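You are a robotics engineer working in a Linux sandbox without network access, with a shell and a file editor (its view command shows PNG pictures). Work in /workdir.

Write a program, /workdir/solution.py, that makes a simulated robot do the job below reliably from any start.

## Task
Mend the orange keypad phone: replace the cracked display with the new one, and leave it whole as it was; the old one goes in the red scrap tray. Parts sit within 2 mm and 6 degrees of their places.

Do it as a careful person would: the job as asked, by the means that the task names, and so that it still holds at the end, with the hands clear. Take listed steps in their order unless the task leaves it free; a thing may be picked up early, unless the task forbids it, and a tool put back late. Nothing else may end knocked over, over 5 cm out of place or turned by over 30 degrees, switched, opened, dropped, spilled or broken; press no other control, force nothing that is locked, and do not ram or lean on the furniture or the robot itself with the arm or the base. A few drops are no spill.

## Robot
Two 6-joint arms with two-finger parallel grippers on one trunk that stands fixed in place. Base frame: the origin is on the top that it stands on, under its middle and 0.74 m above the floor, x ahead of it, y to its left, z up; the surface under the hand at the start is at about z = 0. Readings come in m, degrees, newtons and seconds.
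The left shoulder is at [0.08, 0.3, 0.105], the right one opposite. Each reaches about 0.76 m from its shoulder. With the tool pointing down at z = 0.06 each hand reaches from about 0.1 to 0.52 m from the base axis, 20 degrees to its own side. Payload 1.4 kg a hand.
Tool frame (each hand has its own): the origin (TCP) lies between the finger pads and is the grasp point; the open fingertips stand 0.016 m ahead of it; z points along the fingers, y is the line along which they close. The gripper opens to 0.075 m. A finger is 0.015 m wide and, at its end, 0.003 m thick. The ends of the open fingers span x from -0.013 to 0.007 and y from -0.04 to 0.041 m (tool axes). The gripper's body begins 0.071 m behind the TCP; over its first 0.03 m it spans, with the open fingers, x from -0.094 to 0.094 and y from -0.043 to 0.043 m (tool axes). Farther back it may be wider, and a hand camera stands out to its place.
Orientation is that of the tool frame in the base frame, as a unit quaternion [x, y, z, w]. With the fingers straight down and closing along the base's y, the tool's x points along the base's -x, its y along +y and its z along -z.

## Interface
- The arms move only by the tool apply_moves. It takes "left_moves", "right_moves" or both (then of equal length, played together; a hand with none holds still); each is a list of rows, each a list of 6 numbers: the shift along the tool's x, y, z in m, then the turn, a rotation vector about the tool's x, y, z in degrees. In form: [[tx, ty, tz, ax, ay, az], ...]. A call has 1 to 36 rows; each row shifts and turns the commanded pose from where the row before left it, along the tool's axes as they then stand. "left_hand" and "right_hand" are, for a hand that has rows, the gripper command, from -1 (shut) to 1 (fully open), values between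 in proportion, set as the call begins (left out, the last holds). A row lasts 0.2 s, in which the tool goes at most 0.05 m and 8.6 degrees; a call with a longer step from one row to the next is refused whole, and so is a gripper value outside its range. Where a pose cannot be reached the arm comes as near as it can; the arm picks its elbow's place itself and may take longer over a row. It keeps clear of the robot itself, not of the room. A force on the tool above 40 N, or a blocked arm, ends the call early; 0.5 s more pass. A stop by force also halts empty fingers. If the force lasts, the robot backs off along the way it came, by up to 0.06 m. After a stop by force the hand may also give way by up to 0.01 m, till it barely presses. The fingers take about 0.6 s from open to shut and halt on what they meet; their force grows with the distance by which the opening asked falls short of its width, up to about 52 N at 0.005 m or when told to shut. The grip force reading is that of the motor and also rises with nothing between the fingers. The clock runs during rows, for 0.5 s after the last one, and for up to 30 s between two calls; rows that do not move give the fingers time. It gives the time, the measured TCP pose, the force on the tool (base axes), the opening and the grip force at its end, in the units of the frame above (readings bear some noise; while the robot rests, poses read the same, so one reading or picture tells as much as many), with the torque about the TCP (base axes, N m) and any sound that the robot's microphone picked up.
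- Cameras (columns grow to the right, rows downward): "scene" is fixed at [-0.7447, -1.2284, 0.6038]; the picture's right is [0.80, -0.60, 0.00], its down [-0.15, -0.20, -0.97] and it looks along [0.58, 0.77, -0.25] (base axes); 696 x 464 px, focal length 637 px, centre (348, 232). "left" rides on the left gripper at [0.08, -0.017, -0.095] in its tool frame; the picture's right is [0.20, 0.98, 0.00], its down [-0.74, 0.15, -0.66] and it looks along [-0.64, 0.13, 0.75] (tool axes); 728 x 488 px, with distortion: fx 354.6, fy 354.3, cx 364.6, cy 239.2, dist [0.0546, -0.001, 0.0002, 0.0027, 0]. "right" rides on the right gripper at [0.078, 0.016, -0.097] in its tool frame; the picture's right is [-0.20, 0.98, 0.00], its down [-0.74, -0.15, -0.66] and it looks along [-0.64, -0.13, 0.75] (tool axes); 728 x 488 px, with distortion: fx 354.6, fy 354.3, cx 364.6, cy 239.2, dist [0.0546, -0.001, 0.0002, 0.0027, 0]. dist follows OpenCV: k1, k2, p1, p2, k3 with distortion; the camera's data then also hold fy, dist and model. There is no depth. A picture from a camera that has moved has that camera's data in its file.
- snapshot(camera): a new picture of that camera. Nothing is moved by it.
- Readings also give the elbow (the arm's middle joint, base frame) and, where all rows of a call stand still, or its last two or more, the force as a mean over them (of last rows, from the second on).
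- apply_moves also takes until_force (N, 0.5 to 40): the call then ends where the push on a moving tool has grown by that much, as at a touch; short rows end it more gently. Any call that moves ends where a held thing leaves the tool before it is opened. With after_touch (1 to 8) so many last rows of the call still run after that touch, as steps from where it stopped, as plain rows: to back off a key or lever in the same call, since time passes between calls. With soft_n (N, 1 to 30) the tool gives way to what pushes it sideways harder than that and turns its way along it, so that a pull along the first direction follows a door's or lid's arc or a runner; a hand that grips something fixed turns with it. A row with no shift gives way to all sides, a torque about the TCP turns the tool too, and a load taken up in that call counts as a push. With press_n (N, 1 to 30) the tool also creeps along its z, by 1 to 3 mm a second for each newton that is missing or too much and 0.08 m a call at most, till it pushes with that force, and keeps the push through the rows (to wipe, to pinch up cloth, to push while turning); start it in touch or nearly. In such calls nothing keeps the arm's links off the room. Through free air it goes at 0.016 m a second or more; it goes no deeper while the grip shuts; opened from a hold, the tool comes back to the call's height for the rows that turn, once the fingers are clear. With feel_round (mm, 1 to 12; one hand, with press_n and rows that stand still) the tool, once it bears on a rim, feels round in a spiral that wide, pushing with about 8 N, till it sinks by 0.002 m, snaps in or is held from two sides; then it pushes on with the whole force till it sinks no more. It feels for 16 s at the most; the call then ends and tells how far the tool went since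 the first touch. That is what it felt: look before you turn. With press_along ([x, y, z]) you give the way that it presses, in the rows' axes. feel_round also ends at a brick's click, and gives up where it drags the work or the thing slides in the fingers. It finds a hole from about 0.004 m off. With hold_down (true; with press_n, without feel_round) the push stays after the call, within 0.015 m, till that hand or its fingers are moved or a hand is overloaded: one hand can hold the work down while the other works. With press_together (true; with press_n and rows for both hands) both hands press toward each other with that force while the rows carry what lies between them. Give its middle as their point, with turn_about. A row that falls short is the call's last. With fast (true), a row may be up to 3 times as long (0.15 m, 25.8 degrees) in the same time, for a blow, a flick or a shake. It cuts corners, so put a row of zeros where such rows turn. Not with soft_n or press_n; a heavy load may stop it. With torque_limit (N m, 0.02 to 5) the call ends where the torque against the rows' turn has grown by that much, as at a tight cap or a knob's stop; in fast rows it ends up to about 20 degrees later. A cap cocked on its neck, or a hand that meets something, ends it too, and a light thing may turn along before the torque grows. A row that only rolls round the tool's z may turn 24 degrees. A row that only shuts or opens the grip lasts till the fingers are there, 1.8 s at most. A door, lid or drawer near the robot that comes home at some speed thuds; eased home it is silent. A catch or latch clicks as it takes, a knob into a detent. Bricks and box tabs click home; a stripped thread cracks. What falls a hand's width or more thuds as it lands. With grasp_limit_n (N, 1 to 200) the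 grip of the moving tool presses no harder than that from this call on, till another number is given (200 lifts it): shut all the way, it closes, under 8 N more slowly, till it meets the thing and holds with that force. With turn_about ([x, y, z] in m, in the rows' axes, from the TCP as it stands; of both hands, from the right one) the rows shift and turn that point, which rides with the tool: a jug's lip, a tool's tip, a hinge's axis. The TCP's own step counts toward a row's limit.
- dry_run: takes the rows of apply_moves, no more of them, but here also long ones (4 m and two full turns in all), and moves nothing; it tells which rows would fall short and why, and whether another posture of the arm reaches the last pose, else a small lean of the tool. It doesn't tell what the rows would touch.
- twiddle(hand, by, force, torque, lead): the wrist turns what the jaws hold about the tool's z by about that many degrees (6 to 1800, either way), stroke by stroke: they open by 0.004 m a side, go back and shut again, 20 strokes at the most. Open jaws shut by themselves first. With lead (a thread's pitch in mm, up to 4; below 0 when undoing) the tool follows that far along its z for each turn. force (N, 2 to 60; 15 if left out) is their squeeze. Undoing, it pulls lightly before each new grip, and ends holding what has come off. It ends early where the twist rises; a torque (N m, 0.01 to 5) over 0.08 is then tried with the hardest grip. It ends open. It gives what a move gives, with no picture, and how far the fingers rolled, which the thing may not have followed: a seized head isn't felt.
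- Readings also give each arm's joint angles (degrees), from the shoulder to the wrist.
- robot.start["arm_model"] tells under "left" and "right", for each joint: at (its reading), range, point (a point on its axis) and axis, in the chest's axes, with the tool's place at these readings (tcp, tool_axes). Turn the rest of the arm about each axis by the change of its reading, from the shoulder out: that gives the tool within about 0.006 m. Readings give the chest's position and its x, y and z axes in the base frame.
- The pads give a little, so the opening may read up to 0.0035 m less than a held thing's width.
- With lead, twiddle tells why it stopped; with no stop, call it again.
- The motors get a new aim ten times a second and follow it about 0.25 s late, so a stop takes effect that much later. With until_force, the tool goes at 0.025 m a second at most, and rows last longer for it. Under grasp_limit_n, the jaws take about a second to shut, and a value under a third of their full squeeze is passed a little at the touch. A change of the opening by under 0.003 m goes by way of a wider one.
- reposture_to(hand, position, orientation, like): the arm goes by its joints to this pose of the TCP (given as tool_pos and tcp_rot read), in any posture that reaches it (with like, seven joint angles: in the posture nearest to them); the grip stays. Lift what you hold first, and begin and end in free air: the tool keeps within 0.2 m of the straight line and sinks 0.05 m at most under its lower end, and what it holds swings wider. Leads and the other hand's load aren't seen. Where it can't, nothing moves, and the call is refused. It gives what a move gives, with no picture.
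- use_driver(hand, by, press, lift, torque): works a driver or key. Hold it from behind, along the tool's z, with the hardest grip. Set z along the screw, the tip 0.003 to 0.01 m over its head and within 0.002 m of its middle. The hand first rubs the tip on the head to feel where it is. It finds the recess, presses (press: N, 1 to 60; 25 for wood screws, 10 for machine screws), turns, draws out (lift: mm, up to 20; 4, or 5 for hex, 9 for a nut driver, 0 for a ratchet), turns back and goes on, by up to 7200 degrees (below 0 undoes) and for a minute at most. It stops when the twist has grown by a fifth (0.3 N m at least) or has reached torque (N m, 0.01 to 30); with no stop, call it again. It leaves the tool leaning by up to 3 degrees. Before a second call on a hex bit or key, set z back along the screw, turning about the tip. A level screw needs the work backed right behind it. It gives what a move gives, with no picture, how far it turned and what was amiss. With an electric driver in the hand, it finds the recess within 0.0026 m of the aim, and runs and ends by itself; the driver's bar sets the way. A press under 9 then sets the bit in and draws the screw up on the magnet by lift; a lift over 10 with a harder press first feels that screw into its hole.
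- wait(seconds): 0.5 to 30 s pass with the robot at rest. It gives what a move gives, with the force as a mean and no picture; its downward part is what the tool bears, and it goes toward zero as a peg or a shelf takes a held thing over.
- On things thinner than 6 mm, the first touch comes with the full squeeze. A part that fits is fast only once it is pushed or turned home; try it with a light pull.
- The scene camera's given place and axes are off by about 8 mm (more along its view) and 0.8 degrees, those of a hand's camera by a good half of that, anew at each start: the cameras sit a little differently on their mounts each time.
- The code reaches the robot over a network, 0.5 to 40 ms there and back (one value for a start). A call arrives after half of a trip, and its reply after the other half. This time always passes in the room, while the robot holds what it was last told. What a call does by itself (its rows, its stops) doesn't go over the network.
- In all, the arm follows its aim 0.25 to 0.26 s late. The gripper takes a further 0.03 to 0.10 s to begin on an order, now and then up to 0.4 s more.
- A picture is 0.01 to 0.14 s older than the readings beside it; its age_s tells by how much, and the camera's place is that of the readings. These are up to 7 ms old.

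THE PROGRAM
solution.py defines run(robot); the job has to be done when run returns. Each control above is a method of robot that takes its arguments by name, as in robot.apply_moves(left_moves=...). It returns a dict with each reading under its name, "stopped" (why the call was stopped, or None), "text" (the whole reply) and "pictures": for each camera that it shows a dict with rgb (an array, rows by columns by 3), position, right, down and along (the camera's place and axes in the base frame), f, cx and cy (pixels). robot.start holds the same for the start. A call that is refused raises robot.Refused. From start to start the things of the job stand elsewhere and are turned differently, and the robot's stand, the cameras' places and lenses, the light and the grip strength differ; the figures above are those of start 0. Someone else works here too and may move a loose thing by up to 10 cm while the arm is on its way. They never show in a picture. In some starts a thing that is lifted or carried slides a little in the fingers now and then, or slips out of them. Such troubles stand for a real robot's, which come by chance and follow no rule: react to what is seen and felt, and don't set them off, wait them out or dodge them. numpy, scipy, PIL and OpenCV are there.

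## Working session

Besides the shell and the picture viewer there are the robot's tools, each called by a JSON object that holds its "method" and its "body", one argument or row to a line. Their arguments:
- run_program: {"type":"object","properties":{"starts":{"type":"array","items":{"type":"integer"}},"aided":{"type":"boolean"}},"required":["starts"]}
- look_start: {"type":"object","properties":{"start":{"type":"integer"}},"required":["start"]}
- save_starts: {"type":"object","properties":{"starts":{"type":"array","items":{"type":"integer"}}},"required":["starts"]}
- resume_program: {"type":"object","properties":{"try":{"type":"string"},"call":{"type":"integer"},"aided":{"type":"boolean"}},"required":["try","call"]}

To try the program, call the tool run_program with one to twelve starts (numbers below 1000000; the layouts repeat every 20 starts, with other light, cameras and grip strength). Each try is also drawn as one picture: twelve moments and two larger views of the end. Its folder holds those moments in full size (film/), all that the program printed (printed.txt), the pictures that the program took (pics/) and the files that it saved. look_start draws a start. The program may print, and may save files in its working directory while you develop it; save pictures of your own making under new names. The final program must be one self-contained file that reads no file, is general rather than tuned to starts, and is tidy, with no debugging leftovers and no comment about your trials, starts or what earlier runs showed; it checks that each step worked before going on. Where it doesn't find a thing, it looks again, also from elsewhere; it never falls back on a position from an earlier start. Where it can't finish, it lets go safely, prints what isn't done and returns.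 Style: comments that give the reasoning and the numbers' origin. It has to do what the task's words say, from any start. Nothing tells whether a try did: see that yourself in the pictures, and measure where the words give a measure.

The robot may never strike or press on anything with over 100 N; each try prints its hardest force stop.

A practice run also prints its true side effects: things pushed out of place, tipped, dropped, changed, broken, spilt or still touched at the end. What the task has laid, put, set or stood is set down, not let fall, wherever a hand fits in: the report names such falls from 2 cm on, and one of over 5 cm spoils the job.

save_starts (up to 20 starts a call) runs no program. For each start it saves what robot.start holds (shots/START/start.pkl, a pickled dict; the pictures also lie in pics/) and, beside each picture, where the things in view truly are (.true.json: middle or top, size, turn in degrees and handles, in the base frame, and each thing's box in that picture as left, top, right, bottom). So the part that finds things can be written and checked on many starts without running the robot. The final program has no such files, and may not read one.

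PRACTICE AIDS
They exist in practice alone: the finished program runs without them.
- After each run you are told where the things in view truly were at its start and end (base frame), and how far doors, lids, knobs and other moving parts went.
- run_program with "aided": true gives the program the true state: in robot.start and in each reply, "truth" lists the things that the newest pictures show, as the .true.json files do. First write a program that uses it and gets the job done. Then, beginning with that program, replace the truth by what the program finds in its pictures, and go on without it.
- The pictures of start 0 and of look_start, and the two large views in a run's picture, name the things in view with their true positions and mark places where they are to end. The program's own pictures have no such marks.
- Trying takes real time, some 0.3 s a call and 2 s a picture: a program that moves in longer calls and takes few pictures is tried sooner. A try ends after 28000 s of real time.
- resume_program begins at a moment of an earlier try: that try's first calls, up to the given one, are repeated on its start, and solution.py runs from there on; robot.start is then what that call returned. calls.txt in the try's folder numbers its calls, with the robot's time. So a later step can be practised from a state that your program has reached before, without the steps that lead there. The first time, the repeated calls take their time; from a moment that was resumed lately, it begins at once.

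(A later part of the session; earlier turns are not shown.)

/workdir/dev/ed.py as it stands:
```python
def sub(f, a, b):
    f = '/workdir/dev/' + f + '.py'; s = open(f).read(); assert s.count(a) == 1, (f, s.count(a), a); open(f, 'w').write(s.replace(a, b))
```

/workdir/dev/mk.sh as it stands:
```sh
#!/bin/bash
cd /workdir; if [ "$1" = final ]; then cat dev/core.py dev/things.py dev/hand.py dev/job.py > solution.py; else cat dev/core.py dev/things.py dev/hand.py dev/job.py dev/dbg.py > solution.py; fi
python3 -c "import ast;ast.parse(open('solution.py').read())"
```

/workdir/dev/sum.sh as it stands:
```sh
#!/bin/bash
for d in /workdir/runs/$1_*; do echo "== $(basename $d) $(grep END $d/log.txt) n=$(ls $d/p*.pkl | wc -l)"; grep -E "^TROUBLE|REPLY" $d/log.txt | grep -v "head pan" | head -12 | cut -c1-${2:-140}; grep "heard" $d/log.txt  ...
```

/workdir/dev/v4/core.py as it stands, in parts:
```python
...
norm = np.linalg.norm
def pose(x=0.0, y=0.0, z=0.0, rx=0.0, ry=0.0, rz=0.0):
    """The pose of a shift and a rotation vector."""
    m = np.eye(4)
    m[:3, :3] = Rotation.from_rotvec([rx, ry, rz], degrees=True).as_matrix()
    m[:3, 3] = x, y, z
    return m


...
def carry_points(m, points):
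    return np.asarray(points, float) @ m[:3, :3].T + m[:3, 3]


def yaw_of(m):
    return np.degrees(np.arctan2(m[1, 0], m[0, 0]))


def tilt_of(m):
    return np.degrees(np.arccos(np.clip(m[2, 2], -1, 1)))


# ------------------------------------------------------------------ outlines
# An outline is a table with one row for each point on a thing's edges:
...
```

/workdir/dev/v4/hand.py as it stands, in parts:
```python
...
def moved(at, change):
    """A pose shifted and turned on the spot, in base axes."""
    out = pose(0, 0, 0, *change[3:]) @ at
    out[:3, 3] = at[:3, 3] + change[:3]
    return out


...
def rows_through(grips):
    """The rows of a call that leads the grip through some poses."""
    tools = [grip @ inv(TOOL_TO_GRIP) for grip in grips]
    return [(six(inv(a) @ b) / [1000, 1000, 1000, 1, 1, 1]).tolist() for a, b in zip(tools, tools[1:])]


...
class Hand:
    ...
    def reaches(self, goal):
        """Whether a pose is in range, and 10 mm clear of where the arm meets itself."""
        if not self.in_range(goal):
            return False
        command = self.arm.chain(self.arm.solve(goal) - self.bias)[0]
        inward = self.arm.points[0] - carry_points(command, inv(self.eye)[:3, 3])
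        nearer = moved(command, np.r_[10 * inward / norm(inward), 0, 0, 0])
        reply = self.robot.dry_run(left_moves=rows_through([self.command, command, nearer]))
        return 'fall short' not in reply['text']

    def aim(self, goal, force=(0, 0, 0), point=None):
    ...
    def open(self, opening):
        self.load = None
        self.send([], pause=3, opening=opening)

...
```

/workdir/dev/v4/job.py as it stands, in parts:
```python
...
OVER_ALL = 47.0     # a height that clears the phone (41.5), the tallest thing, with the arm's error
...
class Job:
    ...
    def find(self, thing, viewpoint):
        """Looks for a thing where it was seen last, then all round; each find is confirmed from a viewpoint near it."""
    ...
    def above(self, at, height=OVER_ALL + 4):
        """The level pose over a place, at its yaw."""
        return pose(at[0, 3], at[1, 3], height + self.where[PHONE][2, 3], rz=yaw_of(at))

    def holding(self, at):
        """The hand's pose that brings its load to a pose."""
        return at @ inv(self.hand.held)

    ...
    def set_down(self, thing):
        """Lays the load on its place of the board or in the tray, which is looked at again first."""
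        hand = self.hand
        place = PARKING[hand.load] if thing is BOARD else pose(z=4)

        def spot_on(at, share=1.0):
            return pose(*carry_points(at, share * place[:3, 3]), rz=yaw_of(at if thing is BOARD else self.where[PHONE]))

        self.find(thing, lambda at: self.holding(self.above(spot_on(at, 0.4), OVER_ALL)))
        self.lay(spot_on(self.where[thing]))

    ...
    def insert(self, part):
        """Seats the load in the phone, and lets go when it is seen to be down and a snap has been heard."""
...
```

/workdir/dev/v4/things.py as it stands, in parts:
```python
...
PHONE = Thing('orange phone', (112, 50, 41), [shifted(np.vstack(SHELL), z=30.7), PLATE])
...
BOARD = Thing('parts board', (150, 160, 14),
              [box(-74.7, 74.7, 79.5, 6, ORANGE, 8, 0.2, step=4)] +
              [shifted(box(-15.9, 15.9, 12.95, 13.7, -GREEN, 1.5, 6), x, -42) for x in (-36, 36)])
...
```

```bash
cd /workdir && sed -n 108,186p runs/037_start3/log.txt | cut -c1-220
```

```text
  p33 measure new display 1.00/1.00 guess [24.2  0.2 35.1  0. ] [23.9 -0.8 34.9 -0.2 -0.3 -0.3] hand [ 0.   0.4 14.9  0.   0.5  0.1]
  p33 measure new display 0.69/0.69 guess [ 23.9  -0.8  34.9 179.7] None hand None
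  p33 phone 0.97/0.70 rest [ 0.2  0.1 -0.2 -0.   0.1  0.1]
  misfit new display 0.48 -0.20 [ 0.2  0.3  0.1 -0.2 -0.2 -0. ]  FREE
  p34 measure retainer 0.99/0.88 guess [ 47.1 171.5   7.   -0. ] [ 48.3 171.7   6.2   0.9  -0.2   0.1] hand [ 1.   1.3 47.7 -0.7  0.1  0.1]
  p34 measure retainer 0.83/0.73 guess [  48.3  171.7    6.2 -179.8] None hand None
pick t=176 real=276 c153 retainer
  p35 measure retainer 0.96/0.85 guess [ 48.3 171.7   6.2   0.1] [ 48.  171.5   6.7   0.7  -0.4   0.1] hand [ 0.1 -0.   1.2  0.2  0.   0.1]
  p36 measure retainer 0.98/0.87 guess [ 48.  171.5   6.7   0.1] [ 48.1 171.4   6.6   0.8  -0.3   0.2] hand [-0.3  0.2  2.1 -0.1 -0.1 -0. ]
  shut 38.9
  p37 held 0.97/0.66 [ 0.9  0.1  0.5 -0.6  0.3  0.6]
let_go t=208 real=330 c192
  p38 measure retainer 0.99/0.88 guess [ 49.2 173.4  10.9 -39.7] [ 47.5 167.8   6.4   1.6   0.  -30.4] hand [-0.1  8.3 46.6 -1.2 -0.5 -9.5]
  p38 measure retainer 0.78/0.69 guess [ 47.5 167.8   6.4 149.6] [ 51.5 165.4   6.7   0.2  -1.5 149.4] hand [  4.9  -7.9  46.2   0.7  -1.1 170.7]
  p39 measure retainer 0.89/0.67 guess [ 47.5 167.8   6.4 -30.4] [ 49.3 166.2   6.8   1.   -0.5 -31. ] hand [  -1.9    0.5   43.3   -0.3   -1.9 -179.7]
pick t=223 real=351 c201 retainer
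  p40 measure retainer 0.90/0.80 guess [ 49.3 166.2   6.8 -31. ] [ 49.5 166.3   7.3   0.7  -0.7 -31. ] hand [ -0.6   0.4   1.6   0.   -0.6 179.9]
  shut 38.6
  p41 held 0.81/0.56 [  -0.9    0.3   -0.9   -0.9    1.  -179.8]
let_go t=241 real=379 c212
FLIPPED retainer
bring t=245 real=385 c215 retainer orange phone
  p42 measure retainer 0.99/0.88 guess [ 48.8 172.    8.  175.4] [ 49.4 171.7   6.7   0.8  -0.6 175.3] hand [  1.7   0.6  44.6   0.9  -0.8 179.9]
  p42 measure retainer 0.76/0.68 guess [ 49.4 171.7   6.7  -4.7] [ 44.5 172.2   6.5   0.4   0.1  -4.7] hand [ 3.6 -0.6 44.8 -0.5 -0.1 -0.1]
  misfit retainer 213.84 -27.30 [ 25.1 171.7 -27.7   0.8  -0.6 175.3]  FREE
pick t=248 real=390 c219 retainer
  p43 measure retainer 0.94/0.83 guess [ 49.4 171.7   6.7 175.3] [ 49.1 171.7   6.5   0.6  -1.1 175.4] hand [  0.5   0.9   2.5  -0.2  -0.6 179.8]
  shut 38.6
  p44 held 0.93/0.65 [  0.5   0.2  -2.1  -0.2  -0.6 180. ]
turn_round t=257 real=405 c228
let_go t=264 real=415 c239
  p45 measure retainer 0.98/0.87 guess [ 49.7 172.4   6.7 130.2] [ 49.6 172.9   6.3   0.8  -1.1 130.3] hand [   1.     0.9   45.8   -1.     0.7 -179.9]
  p45 measure retainer 0.74/0.65 guess [ 49.6 172.9   6.3 -49.7] [ 46.5 176.7   6.1   0.9   0.3 -49.6] hand [ 4.2 -0.8 46.  -0.6 -0.4 -0. ]
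  misfit retainer 223.87 -27.41 [ 25.4 172.9 -28.1   0.8  -1.1 130.3]  FREE
pick t=270 real=427 c250 retainer
  p46 measure retainer 0.92/0.81 guess [ 49.6 172.9   6.3 130.3] [ 49.7 172.6   6.4   0.5  -1.2 130.2] hand [  0.5  -0.2   1.9   0.2  -0.1 179.9]
  shut 38.9
  p47 held 0.78/0.53 [   1.2    0.2   -0.3    1.1   -1.2 -179.1]
turn_round t=280 real=443 c260
let_go t=286 real=453 c270
  p48 measure retainer 0.99/0.88 guess [ 49.5 173.6   7.5 100.2] [ 49.  173.6   6.4   0.8  -0.7 100. ] hand [   1.5   -0.2   45.2   -1.2    0.1 -179.9]
  p48 measure retainer 0.73/0.64 guess [ 49.  173.6   6.4 -80. ] [ 47.6 182.3   6.1   1.7   0.8 -79.7] hand [ 6.8  0.7 45.7 -0.7 -1.4 -0.3]
  misfit retainer 220.21 -27.46 [ 24.8 173.6 -28.1   0.8  -0.7 100. ]  FREE
pick t=292 real=464 c281 retainer
  p49 measure retainer 0.94/0.83 guess [ 49.  173.6   6.4 100. ] [ 49.  172.9   6.8   0.6  -0.7  99.8] hand [  1.2  -0.2   1.6  -0.    0.5 180. ]
  shut 38.6
  p50 held 0.87/0.60 [  1.4   0.2  -1.1   0.3   0.5 179.9]
turn_round t=303 real=480 c291
TROUBLE cannot turn the retainer round | t 302.6 stopped None heard None hand [ 48.8 173.9  22.3   1.1   0.5 -80.3]
free_hand t=303 real=483 c303
set_down t=303 real=483 c303 parts board
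  p51 held 0.75/0.51 [  0.1   0.1   0.6   2.    0.1 179.7]
  p51 measure parts board 1.00/0.21 guess [ -1.3 163.3   1.6  -0.1] [ -0.2 163.1   1.2   0.8  -0.3   0.3] hand [19.8  4.  47.6 -0.5 -0.  -0.6]
  p51 measure parts board 0.65/0.10 guess [  -0.2  163.1    1.2 -179.7] None hand None
  REPLY 307 {'left hand out of reach, approached as far as the arm can': 'row 17 (row 17: joint 6 at its end (1 is at the shoulder); short by 0.0 m and 6.0 degrees)'}
TROUBLE a move was cut short: out of reach | t 312.3 stopped None heard None hand [ 34.6 169.8  48.2  -0.3  -0.6 -89.5]
let_go t=319 real=513 c313
bring t=325 real=520 c317 retainer parts board
  p52 measure retainer 0.80/0.60 guess [ 34.5 168.2  33.6  90.2] None hand None
  p53 measure retainer 0.76/0.57 guess [  6.1 224.4   4.8  -3.7] None hand None
  p53 measure retainer 0.80/0.60 guess [   8.3  219.7    4.8 -179.7] None hand None
  p53 measure retainer 1.00/0.87 guess [ 37.2 172.9   4.8  92.3] [ 37.6 170.5   6.4   0.2   0.   90.7] hand [ -3.8   4.  108.5  -0.   -0.2 -91. ]
  p53 measure retainer 0.81/0.61 guess [  13.3  225.7    4.8 -179.7] None hand None
  p54 measure retainer 0.92/0.82 guess [ 37.6 170.5   6.4  90.7] [ 38.2 169.9   6.8   0.9   0.1  91. ] hand [-0.6  0.7 45.4 -0.6  0.5 -0.7]
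  p54 measure retainer 0.74/0.65 guess [ 38.2 169.9   6.8 -89. ] None hand None
bring t=340 real=545 c331 new display orange phone
  p55 measure new display 0.99/0.99 guess [24.3  0.3 34.6 -0. ] [24.4  0.2 34.2 -0.1 -0.1 -0. ] hand [-1.4 -1.3 17.4  0.1  0.1 -0.2]
  p55 measure new display 0.69/0.69 guess [ 24.4   0.2  34.2 180. ] None hand None
  p55 phone 0.97/0.71 rest [ 0.1  0.2  0.1  0.1 -0.   0.1]
  misfit new display 0.49 -0.26 [ 0.2  0.3  0.   0.  -0.3  0. ]  FREE
bring t=346 real=553 c334 retainer orange phone
  p56 measure retainer 0.95/0.84 guess [ 38.2 169.8   6.8  91. ] [ 38.1 169.7   6.7   1.   -0.2  91. ] hand [-1.8  1.5 45.8 -0.7  0.6 -0.5]
  p56 measure retainer 0.76/0.67 guess [ 38.1 169.7   6.7 -89. ] None hand None
  misfit retainer 213.53 -27.18 [ 13.9 169.7 -27.7   1.   -0.2  91. ]  FREE
pick t=351 real=560 c337 retainer
  p57 measure retainer 0.96/0.85 guess [ 38.1 169.7   6.7  91. ] [ 38.3 169.3   7.5   0.8  -0.6  90.9] hand [ 0.   0.1  0.8  0.3  0.2 -0.2]
  p58 measure retainer 0.95/0.84 guess [ 38.3 169.3   7.5  90.9] [ 38.4 168.9   7.5   0.7  -0.4  90.9] hand [ 0.   0.   2.1 -0.4 -0.3 -0.3]
  shut 38.6
  p59 held 0.95/0.66 [ 0.1  0.3 -1.2  0.4  0.1  0.2]
```

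```bash
cd /workdir && cat > /tmp/e.py <<'EOF'
exec(open('/workdir/dev/ed.py').read())
sub('hand','''        nearer = moved(command, np.r_[10 * inward / norm(inward), 0, 0, 0])
        reply = self.robot.dry_run(left_moves=rows_through([self.command, command, nearer]))
        return 'fall short' not in reply['text']
''','''        way = [self.command, command, moved(command, np.r_[10 * inward / norm(inward), 0, 0, 0])]
        swing = yaw_of(command) - yaw_of(self.command)
        if abs(swing) > 150:
            # A single row would take the shorter way round, but the wrist can't roll through a yaw of 180.
            way.insert(1, moved(command, [0, 0, 0, 0, 0, -swing / 2]))
        return 'fall short' not in self.robot.dry_run(left_moves=rows_through(way))['text']
''')
sub('job','''        def spot_on(at, share=1.0):
            return pose(*carry_points(at, share * place[:3, 3]), rz=yaw_of(at if thing is BOARD else self.where[PHONE]))

        self.find(thing, lambda at: self.holding(self.above(spot_on(at, 0.4), OVER_ALL)))
''','''        turn = 180 if abs(yaw_of(hand.held)) > 90 else 0       # a part that is held the wrong way round stays so

        def spot_on(at, share=1.0):
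            yaw = yaw_of(at if thing is BOARD else self.where[PHONE])
            return pose(*carry_points(at, share * place[:3, 3]), rz=yaw + turn)

        self.find(thing, lambda at: self.holding(self.above(spot_on(at, 0.4), OVER_ALL)))
''')
sub('job','''else pose(z=4)

        turn =''','''else pose(z=4)
        turn =''')
EOF
python3 /tmp/e.py; grep -n -A14 "def set_down" dev/job.py; awk 'length>120{print FILENAME": "FNR": "length}' dev/core.py dev/things.py dev/hand.py dev/job.py; dev/mk.sh && cat dev/flip.py >> solution.py && cp dev/core.py dev/things.py dev/hand.py dev/job.py dev/v4/
```

```text
315:    def set_down(self, thing):
316-        """Lays the load on its place of the board or in the tray, which is looked at again first."""
317-        hand = self.hand
318-        place = PARKING[hand.load] if thing is BOARD else pose(z=4)
319-        turn = 180 if abs(yaw_of(hand.held)) > 90 else 0       # a part that is held the wrong way round stays so
320-
321-        def spot_on(at, share=1.0):
322-            yaw = yaw_of(at if thing is BOARD else self.where[PHONE])
323-            return pose(*carry_points(at, share * place[:3, 3]), rz=yaw + turn)
324-
325-        self.find(thing, lambda at: self.holding(self.above(spot_on(at, 0.4), OVER_ALL)))
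326-        self.lay(spot_on(self.where[thing]))
327-
328-    def turn_round(self, at):
329-        """Lays a part that is held the wrong way round back where it lay, turned so that both ways are in reach."""
```

{"method": "run_program", "body": {
  "starts": [3,2,1]
}}

```text
start 3: the program ran to its end; ended at 390 s after 333 calls; force stops 0; side effects: none; picture: runs/038_start3/film.png
truly, at the start (base frame, m): new display middle [0.149, 0.2, 0.016], turned -99.0 degrees; white key mat middle [0.234, 0.288, 0.038], turned -90.0 degrees; green keypad phone body middle [0.258, 0.288, 0.031], turned -90.0 degrees; orange front cover middle [0.258, 0.288, 0.036], turned -90.0 degrees; cracked display middle [0.282, 0.288, 0.036], turned -90.0 degrees; scrap tray top [0.328, 0.138, 0.004], turned -90.0 degrees; keypad phone leaflet middle [0.529, 0.296, 0.133], turned -83.0 degrees; phone rebuild leaflet middle [0.527, -0.252, 0.133], turned -90.0 degrees; stripped grey chassis middle [0.273, -0.252, 0.027], turned -90.0 degrees; red scrap tray middle [0.328, 0.138, 0.01], turned -90.0 degrees; grey parts board middle [0.273, -0.417, 0.009], turned -90.0 degrees; beige parts board middle [0.258, 0.448, 0.007], turned -90.0 degrees; slim black battery middle [0.197, -0.417, 0.017], turned 0.0 degrees; white parts board middle [0.273, -0.087, 0.007], turned -90.0 degrees; square camera module middle [0.259, -0.079, 0.018], turned -90.0 degrees; teal logic board middle [0.313, -0.041, 0.016], turned -90.0 degrees
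truly, at the end (base frame, m): new display middle [0.282, 0.288, 0.036], turned -90.0 degrees; white key mat middle [0.234, 0.288, 0.038], turned -90.0 degrees; green keypad phone body middle [0.258, 0.288, 0.031], turned -90.0 degrees; steel display retainer middle [0.279, 0.288, 0.037], turned -90.0 degrees; orange front cover middle [0.258, 0.288, 0.036], turned -90.0 degrees; cracked display middle [0.328, 0.138, 0.006], turned -90.0 degrees; scrap tray top [0.328, 0.138, 0.004], turned -90.0 degrees; phone rebuild leaflet middle [0.527, -0.252, 0.133], turned -90.0 degrees; stripped grey chassis middle [0.273, -0.252, 0.027], turned -90.0 degrees; black spares board middle [0.149, 0.2, 0.007], turned -99.0 degrees; beige parts board middle [0.258, 0.448, 0.007], turned -90.0 degrees; red scrap tray middle [0.328, 0.138, 0.01], turned -90.0 degrees; grey parts board middle [0.273, -0.417, 0.009], turned -90.0 degrees; slim black battery middle [0.197, -0.417, 0.017], turned 0.0 degrees; keypad phone leaflet middle [0.529, 0.296, 0.133], turned -83.0 degrees; white parts board middle [0.273, -0.087, 0.007], turned -90.0 degrees
Done: the phone has its new display, and the cracked one lies in the scrap tray.

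start 2: the program ran to its end; ended at 398 s after 345 calls; force stops 0; side effects: none; picture: runs/038_start2/film.png
truly, at the start (base frame, m): new display middle [0.165, 0.096, 0.016], turned -107.0 degrees; white key mat middle [0.234, 0.188, 0.038], turned -90.0 degrees; green keypad phone body middle [0.258, 0.188, 0.031], turned -90.0 degrees; orange front cover middle [0.258, 0.188, 0.036], turned -90.0 degrees; cracked display middle [0.282, 0.188, 0.036], turned -90.0 degrees; scrap tray top [0.328, 0.038, 0.004], turned -90.0 degrees; phone rebuild leaflet middle [0.527, -0.352, 0.133], turned -90.0 degrees; keypad phone leaflet middle [0.538, 0.23, 0.133], turned -90.0 degrees; stripped grey chassis middle [0.273, -0.352, 0.027], turned -90.0 degrees; beige parts board middle [0.258, 0.348, 0.007], turned -90.0 degrees; teal logic board middle [0.313, -0.141, 0.016], turned -90.0 degrees; white parts board middle [0.273, -0.187, 0.007], turned -90.0 degrees; square camera module middle [0.259, -0.179, 0.018], turned -90.0 degrees; blue earphone socket middle [0.259, -0.131, 0.017], turned -90.0 degrees; green port board middle [0.213, -0.145, 0.016], turned -90.0 degrees; grey parts board middle [0.273, -0.517, 0.009], turned -90.0 degrees
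truly, at the end (base frame, m): new display middle [0.282, 0.188, 0.036], turned -90.0 degrees; white key mat middle [0.234, 0.188, 0.038], turned -90.0 degrees; green keypad phone body middle [0.258, 0.188, 0.031], turned -90.0 degrees; steel display retainer middle [0.279, 0.188, 0.037], turned -90.0 degrees; orange front cover middle [0.258, 0.188, 0.036], turned -90.0 degrees; cracked display middle [0.33, 0.037, 0.006], turned -90.0 degrees; scrap tray top [0.328, 0.038, 0.004], turned -90.0 degrees; phone rebuild leaflet middle [0.527, -0.352, 0.133], turned -90.0 degrees; stripped grey chassis middle [0.273, -0.352, 0.027], turned -90.0 degrees; black spares board middle [0.165, 0.096, 0.007], turned -107.0 degrees; beige parts board middle [0.258, 0.348, 0.007], turned -90.0 degrees; red scrap tray middle [0.328, 0.038, 0.01], turned -90.0 degrees; teal logic board middle [0.313, -0.141, 0.016], turned -90.0 degrees; white parts board middle [0.273, -0.187, 0.007], turned -90.0 degrees; square camera module middle [0.259, -0.179, 0.018], turned -90.0 degrees; blue earphone socket middle [0.259, -0.131, 0.017], turned -90.0 degrees
Done: the phone has its new display, and the cracked one lies in the scrap tray.

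start 1: the program ran to its end; ended at 435 s after 360 calls; force stops 0; side effects: none; picture: runs/038_start1/film.png
truly, at the start (base frame, m): new display middle [0.199, 0.208, 0.016], turned -104.0 degrees; white key mat middle [0.284, 0.338, 0.038], turned -90.0 degrees; green keypad phone body middle [0.308, 0.338, 0.031], turned -90.0 degrees; steel display retainer middle [0.329, 0.338, 0.037], turned -90.0 degrees; orange front cover middle [0.308, 0.338, 0.036], turned -90.0 degrees; cracked display middle [0.332, 0.338, 0.036], turned -90.0 degrees; scrap tray top [0.361, 0.193, 0.004], turned 78.0 degrees; stripped grey chassis middle [0.323, -0.202, 0.027], turned -90.0 degrees; red scrap tray middle [0.361, 0.193, 0.01], turned 78.0 degrees; grey parts board middle [0.323, -0.367, 0.009], turned -90.0 degrees; keypad phone leaflet middle [0.576, 0.354, 0.133], turned -96.0 degrees; phone rebuild leaflet middle [0.577, -0.202, 0.133], turned -90.0 degrees; black spares board middle [0.199, 0.208, 0.007], turned -104.0 degrees; beige parts board middle [0.308, 0.498, 0.007], turned -90.0 degrees; silver shield cover middle [0.379, -0.071, 0.013], turned -90.0 degrees; round gold buzzer motor middle [0.309, -0.077, 0.016], turned -90.0 degrees
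truly, at the end (base frame, m): new display middle [0.332, 0.338, 0.036], turned -90.0 degrees; white key mat middle [0.284, 0.338, 0.038], turned -90.0 degrees; green keypad phone body middle [0.308, 0.338, 0.031], turned -90.0 degrees; steel display retainer middle [0.329, 0.338, 0.037], turned -90.0 degrees; orange front cover middle [0.308, 0.338, 0.036], turned -90.0 degrees; cracked display middle [0.362, 0.193, 0.006], turned -90.0 degrees; scrap tray top [0.361, 0.193, 0.004], turned 78.0 degrees; stripped grey chassis middle [0.323, -0.202, 0.027], turned -90.0 degrees; grey parts board middle [0.323, -0.367, 0.009], turned -90.0 degrees; red scrap tray middle [0.361, 0.193, 0.01], turned 78.0 degrees; beige parts board middle [0.308, 0.498, 0.007], turned -90.0 degrees; phone rebuild leaflet middle [0.577, -0.202, 0.133], turned -90.0 degrees; black spares board middle [0.199, 0.208, 0.007], turned -104.0 degrees; silver shield cover middle [0.379, -0.071, 0.013], turned -90.0 degrees; round gold buzzer motor middle [0.309, -0.077, 0.016], turned -90.0 degrees; keypad phone leaflet middle [0.576, 0.354, 0.133], turned -96.0 degrees
Done: the phone has its new display, and the cracked one lies in the scrap tray.
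```

```bash
cd /workdir && dev/sum.sh 038; for d in runs/038_*; do echo $d; grep -cE "^turn_round" $d/log.txt; grep FLIPPED $d/log.txt; done; dev/mk.sh final; wc -l solution.py; python3 -m pyflakes solution.py 2>&1 | head; grep -nE "open\(|pickle|log\(|start [0-9]|trial|earlier|run [0-9]" solution.py | head -20
```

```text
== 038_start1 END t=435 real=619 n=66
dis 0.30/0.62 dis 0.30/0.15f ret 0.32/-0.02 ret 0.10/-0.02f mat 0.88/-0.01 mat 0.35/0.01f cov 0.41/0.77 cov 0.49/0.59f 
== 038_start2 END t=398 real=556 n=60
dis 0.56/0.10 dis 0.55/-0.24f ret 0.18/0.16 ret 0.21/0.05f mat 0.53/0.57 mat 0.08/0.08f cov 0.57/0.33 cov 0.42/0.13f 
== 038_start3 END t=390 real=587 n=60
dis 0.33/0.36 dis 0.38/-0.08f ret 0.13/0.03 ret 0.17/0.15f mat 0.42/1.37 mat 0.27/0.16f cov 0.12/-0.30 cov 0.14/-0.05f 
runs/038_start1
1
FLIPPED front cover
runs/038_start2
1
FLIPPED new display
runs/038_start3
1
FLIPPED retainer
1089 solution.py
python3.13: No module named pyflakes
136:        return np.log(self.sample(self.rgb, uv)[self.sample(self.hidden, uv, 255) == 0] + 15)
162:        logs = np.log(rgb + 15)
181:            logs = np.log(cv2.GaussianBlur(self.rgb, (0, 0), 0.8) + 15)
329:    grey = np.log(picture.sample(picture.rgb, uv).mean(2) + 15)
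564:    def open(self, opening):
573:            self.open(part.width + ROOM)    # what was caught askew falls back before the hand moves
812:        hand.open(WIDEST)
843:            hand.open(WIDEST)
876:        hand.open(part.width + ROOM)
905:        hand.open(part.width + ROOM)
```

```bash
cd /workdir && python3 - <<'EOF'
import ast,re,collections
s=open('solution.py').read(); t=ast.parse(s)
defs=set()
for n in ast.walk(t):
    if isinstance(n,(ast.FunctionDef,ast.ClassDef)): defs.add(n.name)
for n in t.body:
    if isinstance(n,ast.Assign):
        for x in n.targets:
            if isinstance(x,ast.Name): defs.add(x.id)
use=collections.Counter()
for n in ast.walk(t):
    if isinstance(n,ast.Name) and isinstance(n.ctx,ast.Load): use[n.id]+=1
    if isinstance(n,ast.Attribute) and isinstance(n.ctx,ast.Load): use[n.attr]+=1
print('unused:',[d for d in defs if not use[d]])
for f in ast.walk(t):
    if isinstance(f,ast.FunctionDef):
        st={n.id for n in ast.walk(f) if isinstance(n,ast.Name) and isinstance(n.ctx,ast.Store)}|{a.arg for a in f.args.args}
        ld={n.id for n in ast.walk(f) if isinstance(n,ast.Name) and isinstance(n.ctx,ast.Load)}
        if st-ld-{'_','self'}: print(f.name,st-ld-{'_','self'})
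print([ (i+1,l) for i,l in enumerate(s.split('\n')) if 'print(' in l])
EOF
grep -nE "#|\"\"\"" solution.py | grep -iE "tried|try|test|start|run|seen|was " | cut -c1-170
```

```text
unused: ['tilt_of', 'run']
[(1050, '                print(trouble)'), (1076, "            print(f'{trouble}; trying again')"), (1085, "        print(f'{trouble}; the hand stays where it is')"), (1087, "        print('Not done:', ', '.join(f'{part.name} to the {target.name}' for part, target in steps))"), (1089, "        print('Done: the phone has its new display, and the cracked one lies in the scrap tray.')")]
14:# ------------------------------------------------------------------ geometry
48:# place (3), direction (3; seen from above the inside lies on its left),
259:# the middle of its foot; x runs along the phone from the keypad to the display.
447:    """A step went wrong. The hand is made safe, and the step is tried again."""
573:            self.open(part.width + ROOM)    # what was caught askew falls back before the hand moves
628:        self.where = {}                                 # where each thing was seen last
630:        self.homes = {}                                 # how each part was seen to sit before it came out
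652:        """Takes in where the grip was seen in the phone's frame.
689:        # The phone is seen before the hand's tilt is known.
701:        """A thing's two ends look much alike, so a find is also tried the other way round.
747:        """Looks for a thing where it was seen last, then all round; each find is confirmed from a viewpoint near it."""
991:        """Seats the load in the phone, and lets go when it is seen to be down and a snap has been heard."""
1028:        """Moves a part to the phone, the board or the tray, till it is seen to be there."""
```

```bash
cd /workdir && cat > /tmp/e.py <<'EOF'
exec(open('/workdir/dev/ed.py').read())
sub('core','''def tilt_of(m):
    return np.degrees(np.arccos(np.clip(m[2, 2], -1, 1)))


''','')
EOF
python3 /tmp/e.py; dev/mk.sh final; sed -n 36,48p solution.py; mkdir -p dev/v5; cp dev/core.py dev/things.py dev/hand.py dev/job.py solution.py dev/v5/; md5sum solution.py
```

```text
def yaw_of(m):
    return np.degrees(np.arctan2(m[1, 0], m[0, 0]))


# ------------------------------------------------------------------ outlines
# An outline is a table with one row for each point on a thing's edges:
# place (3), direction (3; seen from above the inside lies on its left),
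# colour weights (3; on log RGB, the inside scores higher), and the height of the
# edge that shows instead where the wall faces the camera (nan: none shows).

BRIGHT = np.array([1, 1, 1]) / 3
c2e6484d6d22891d8dceb334be5d37e3  solution.py
```

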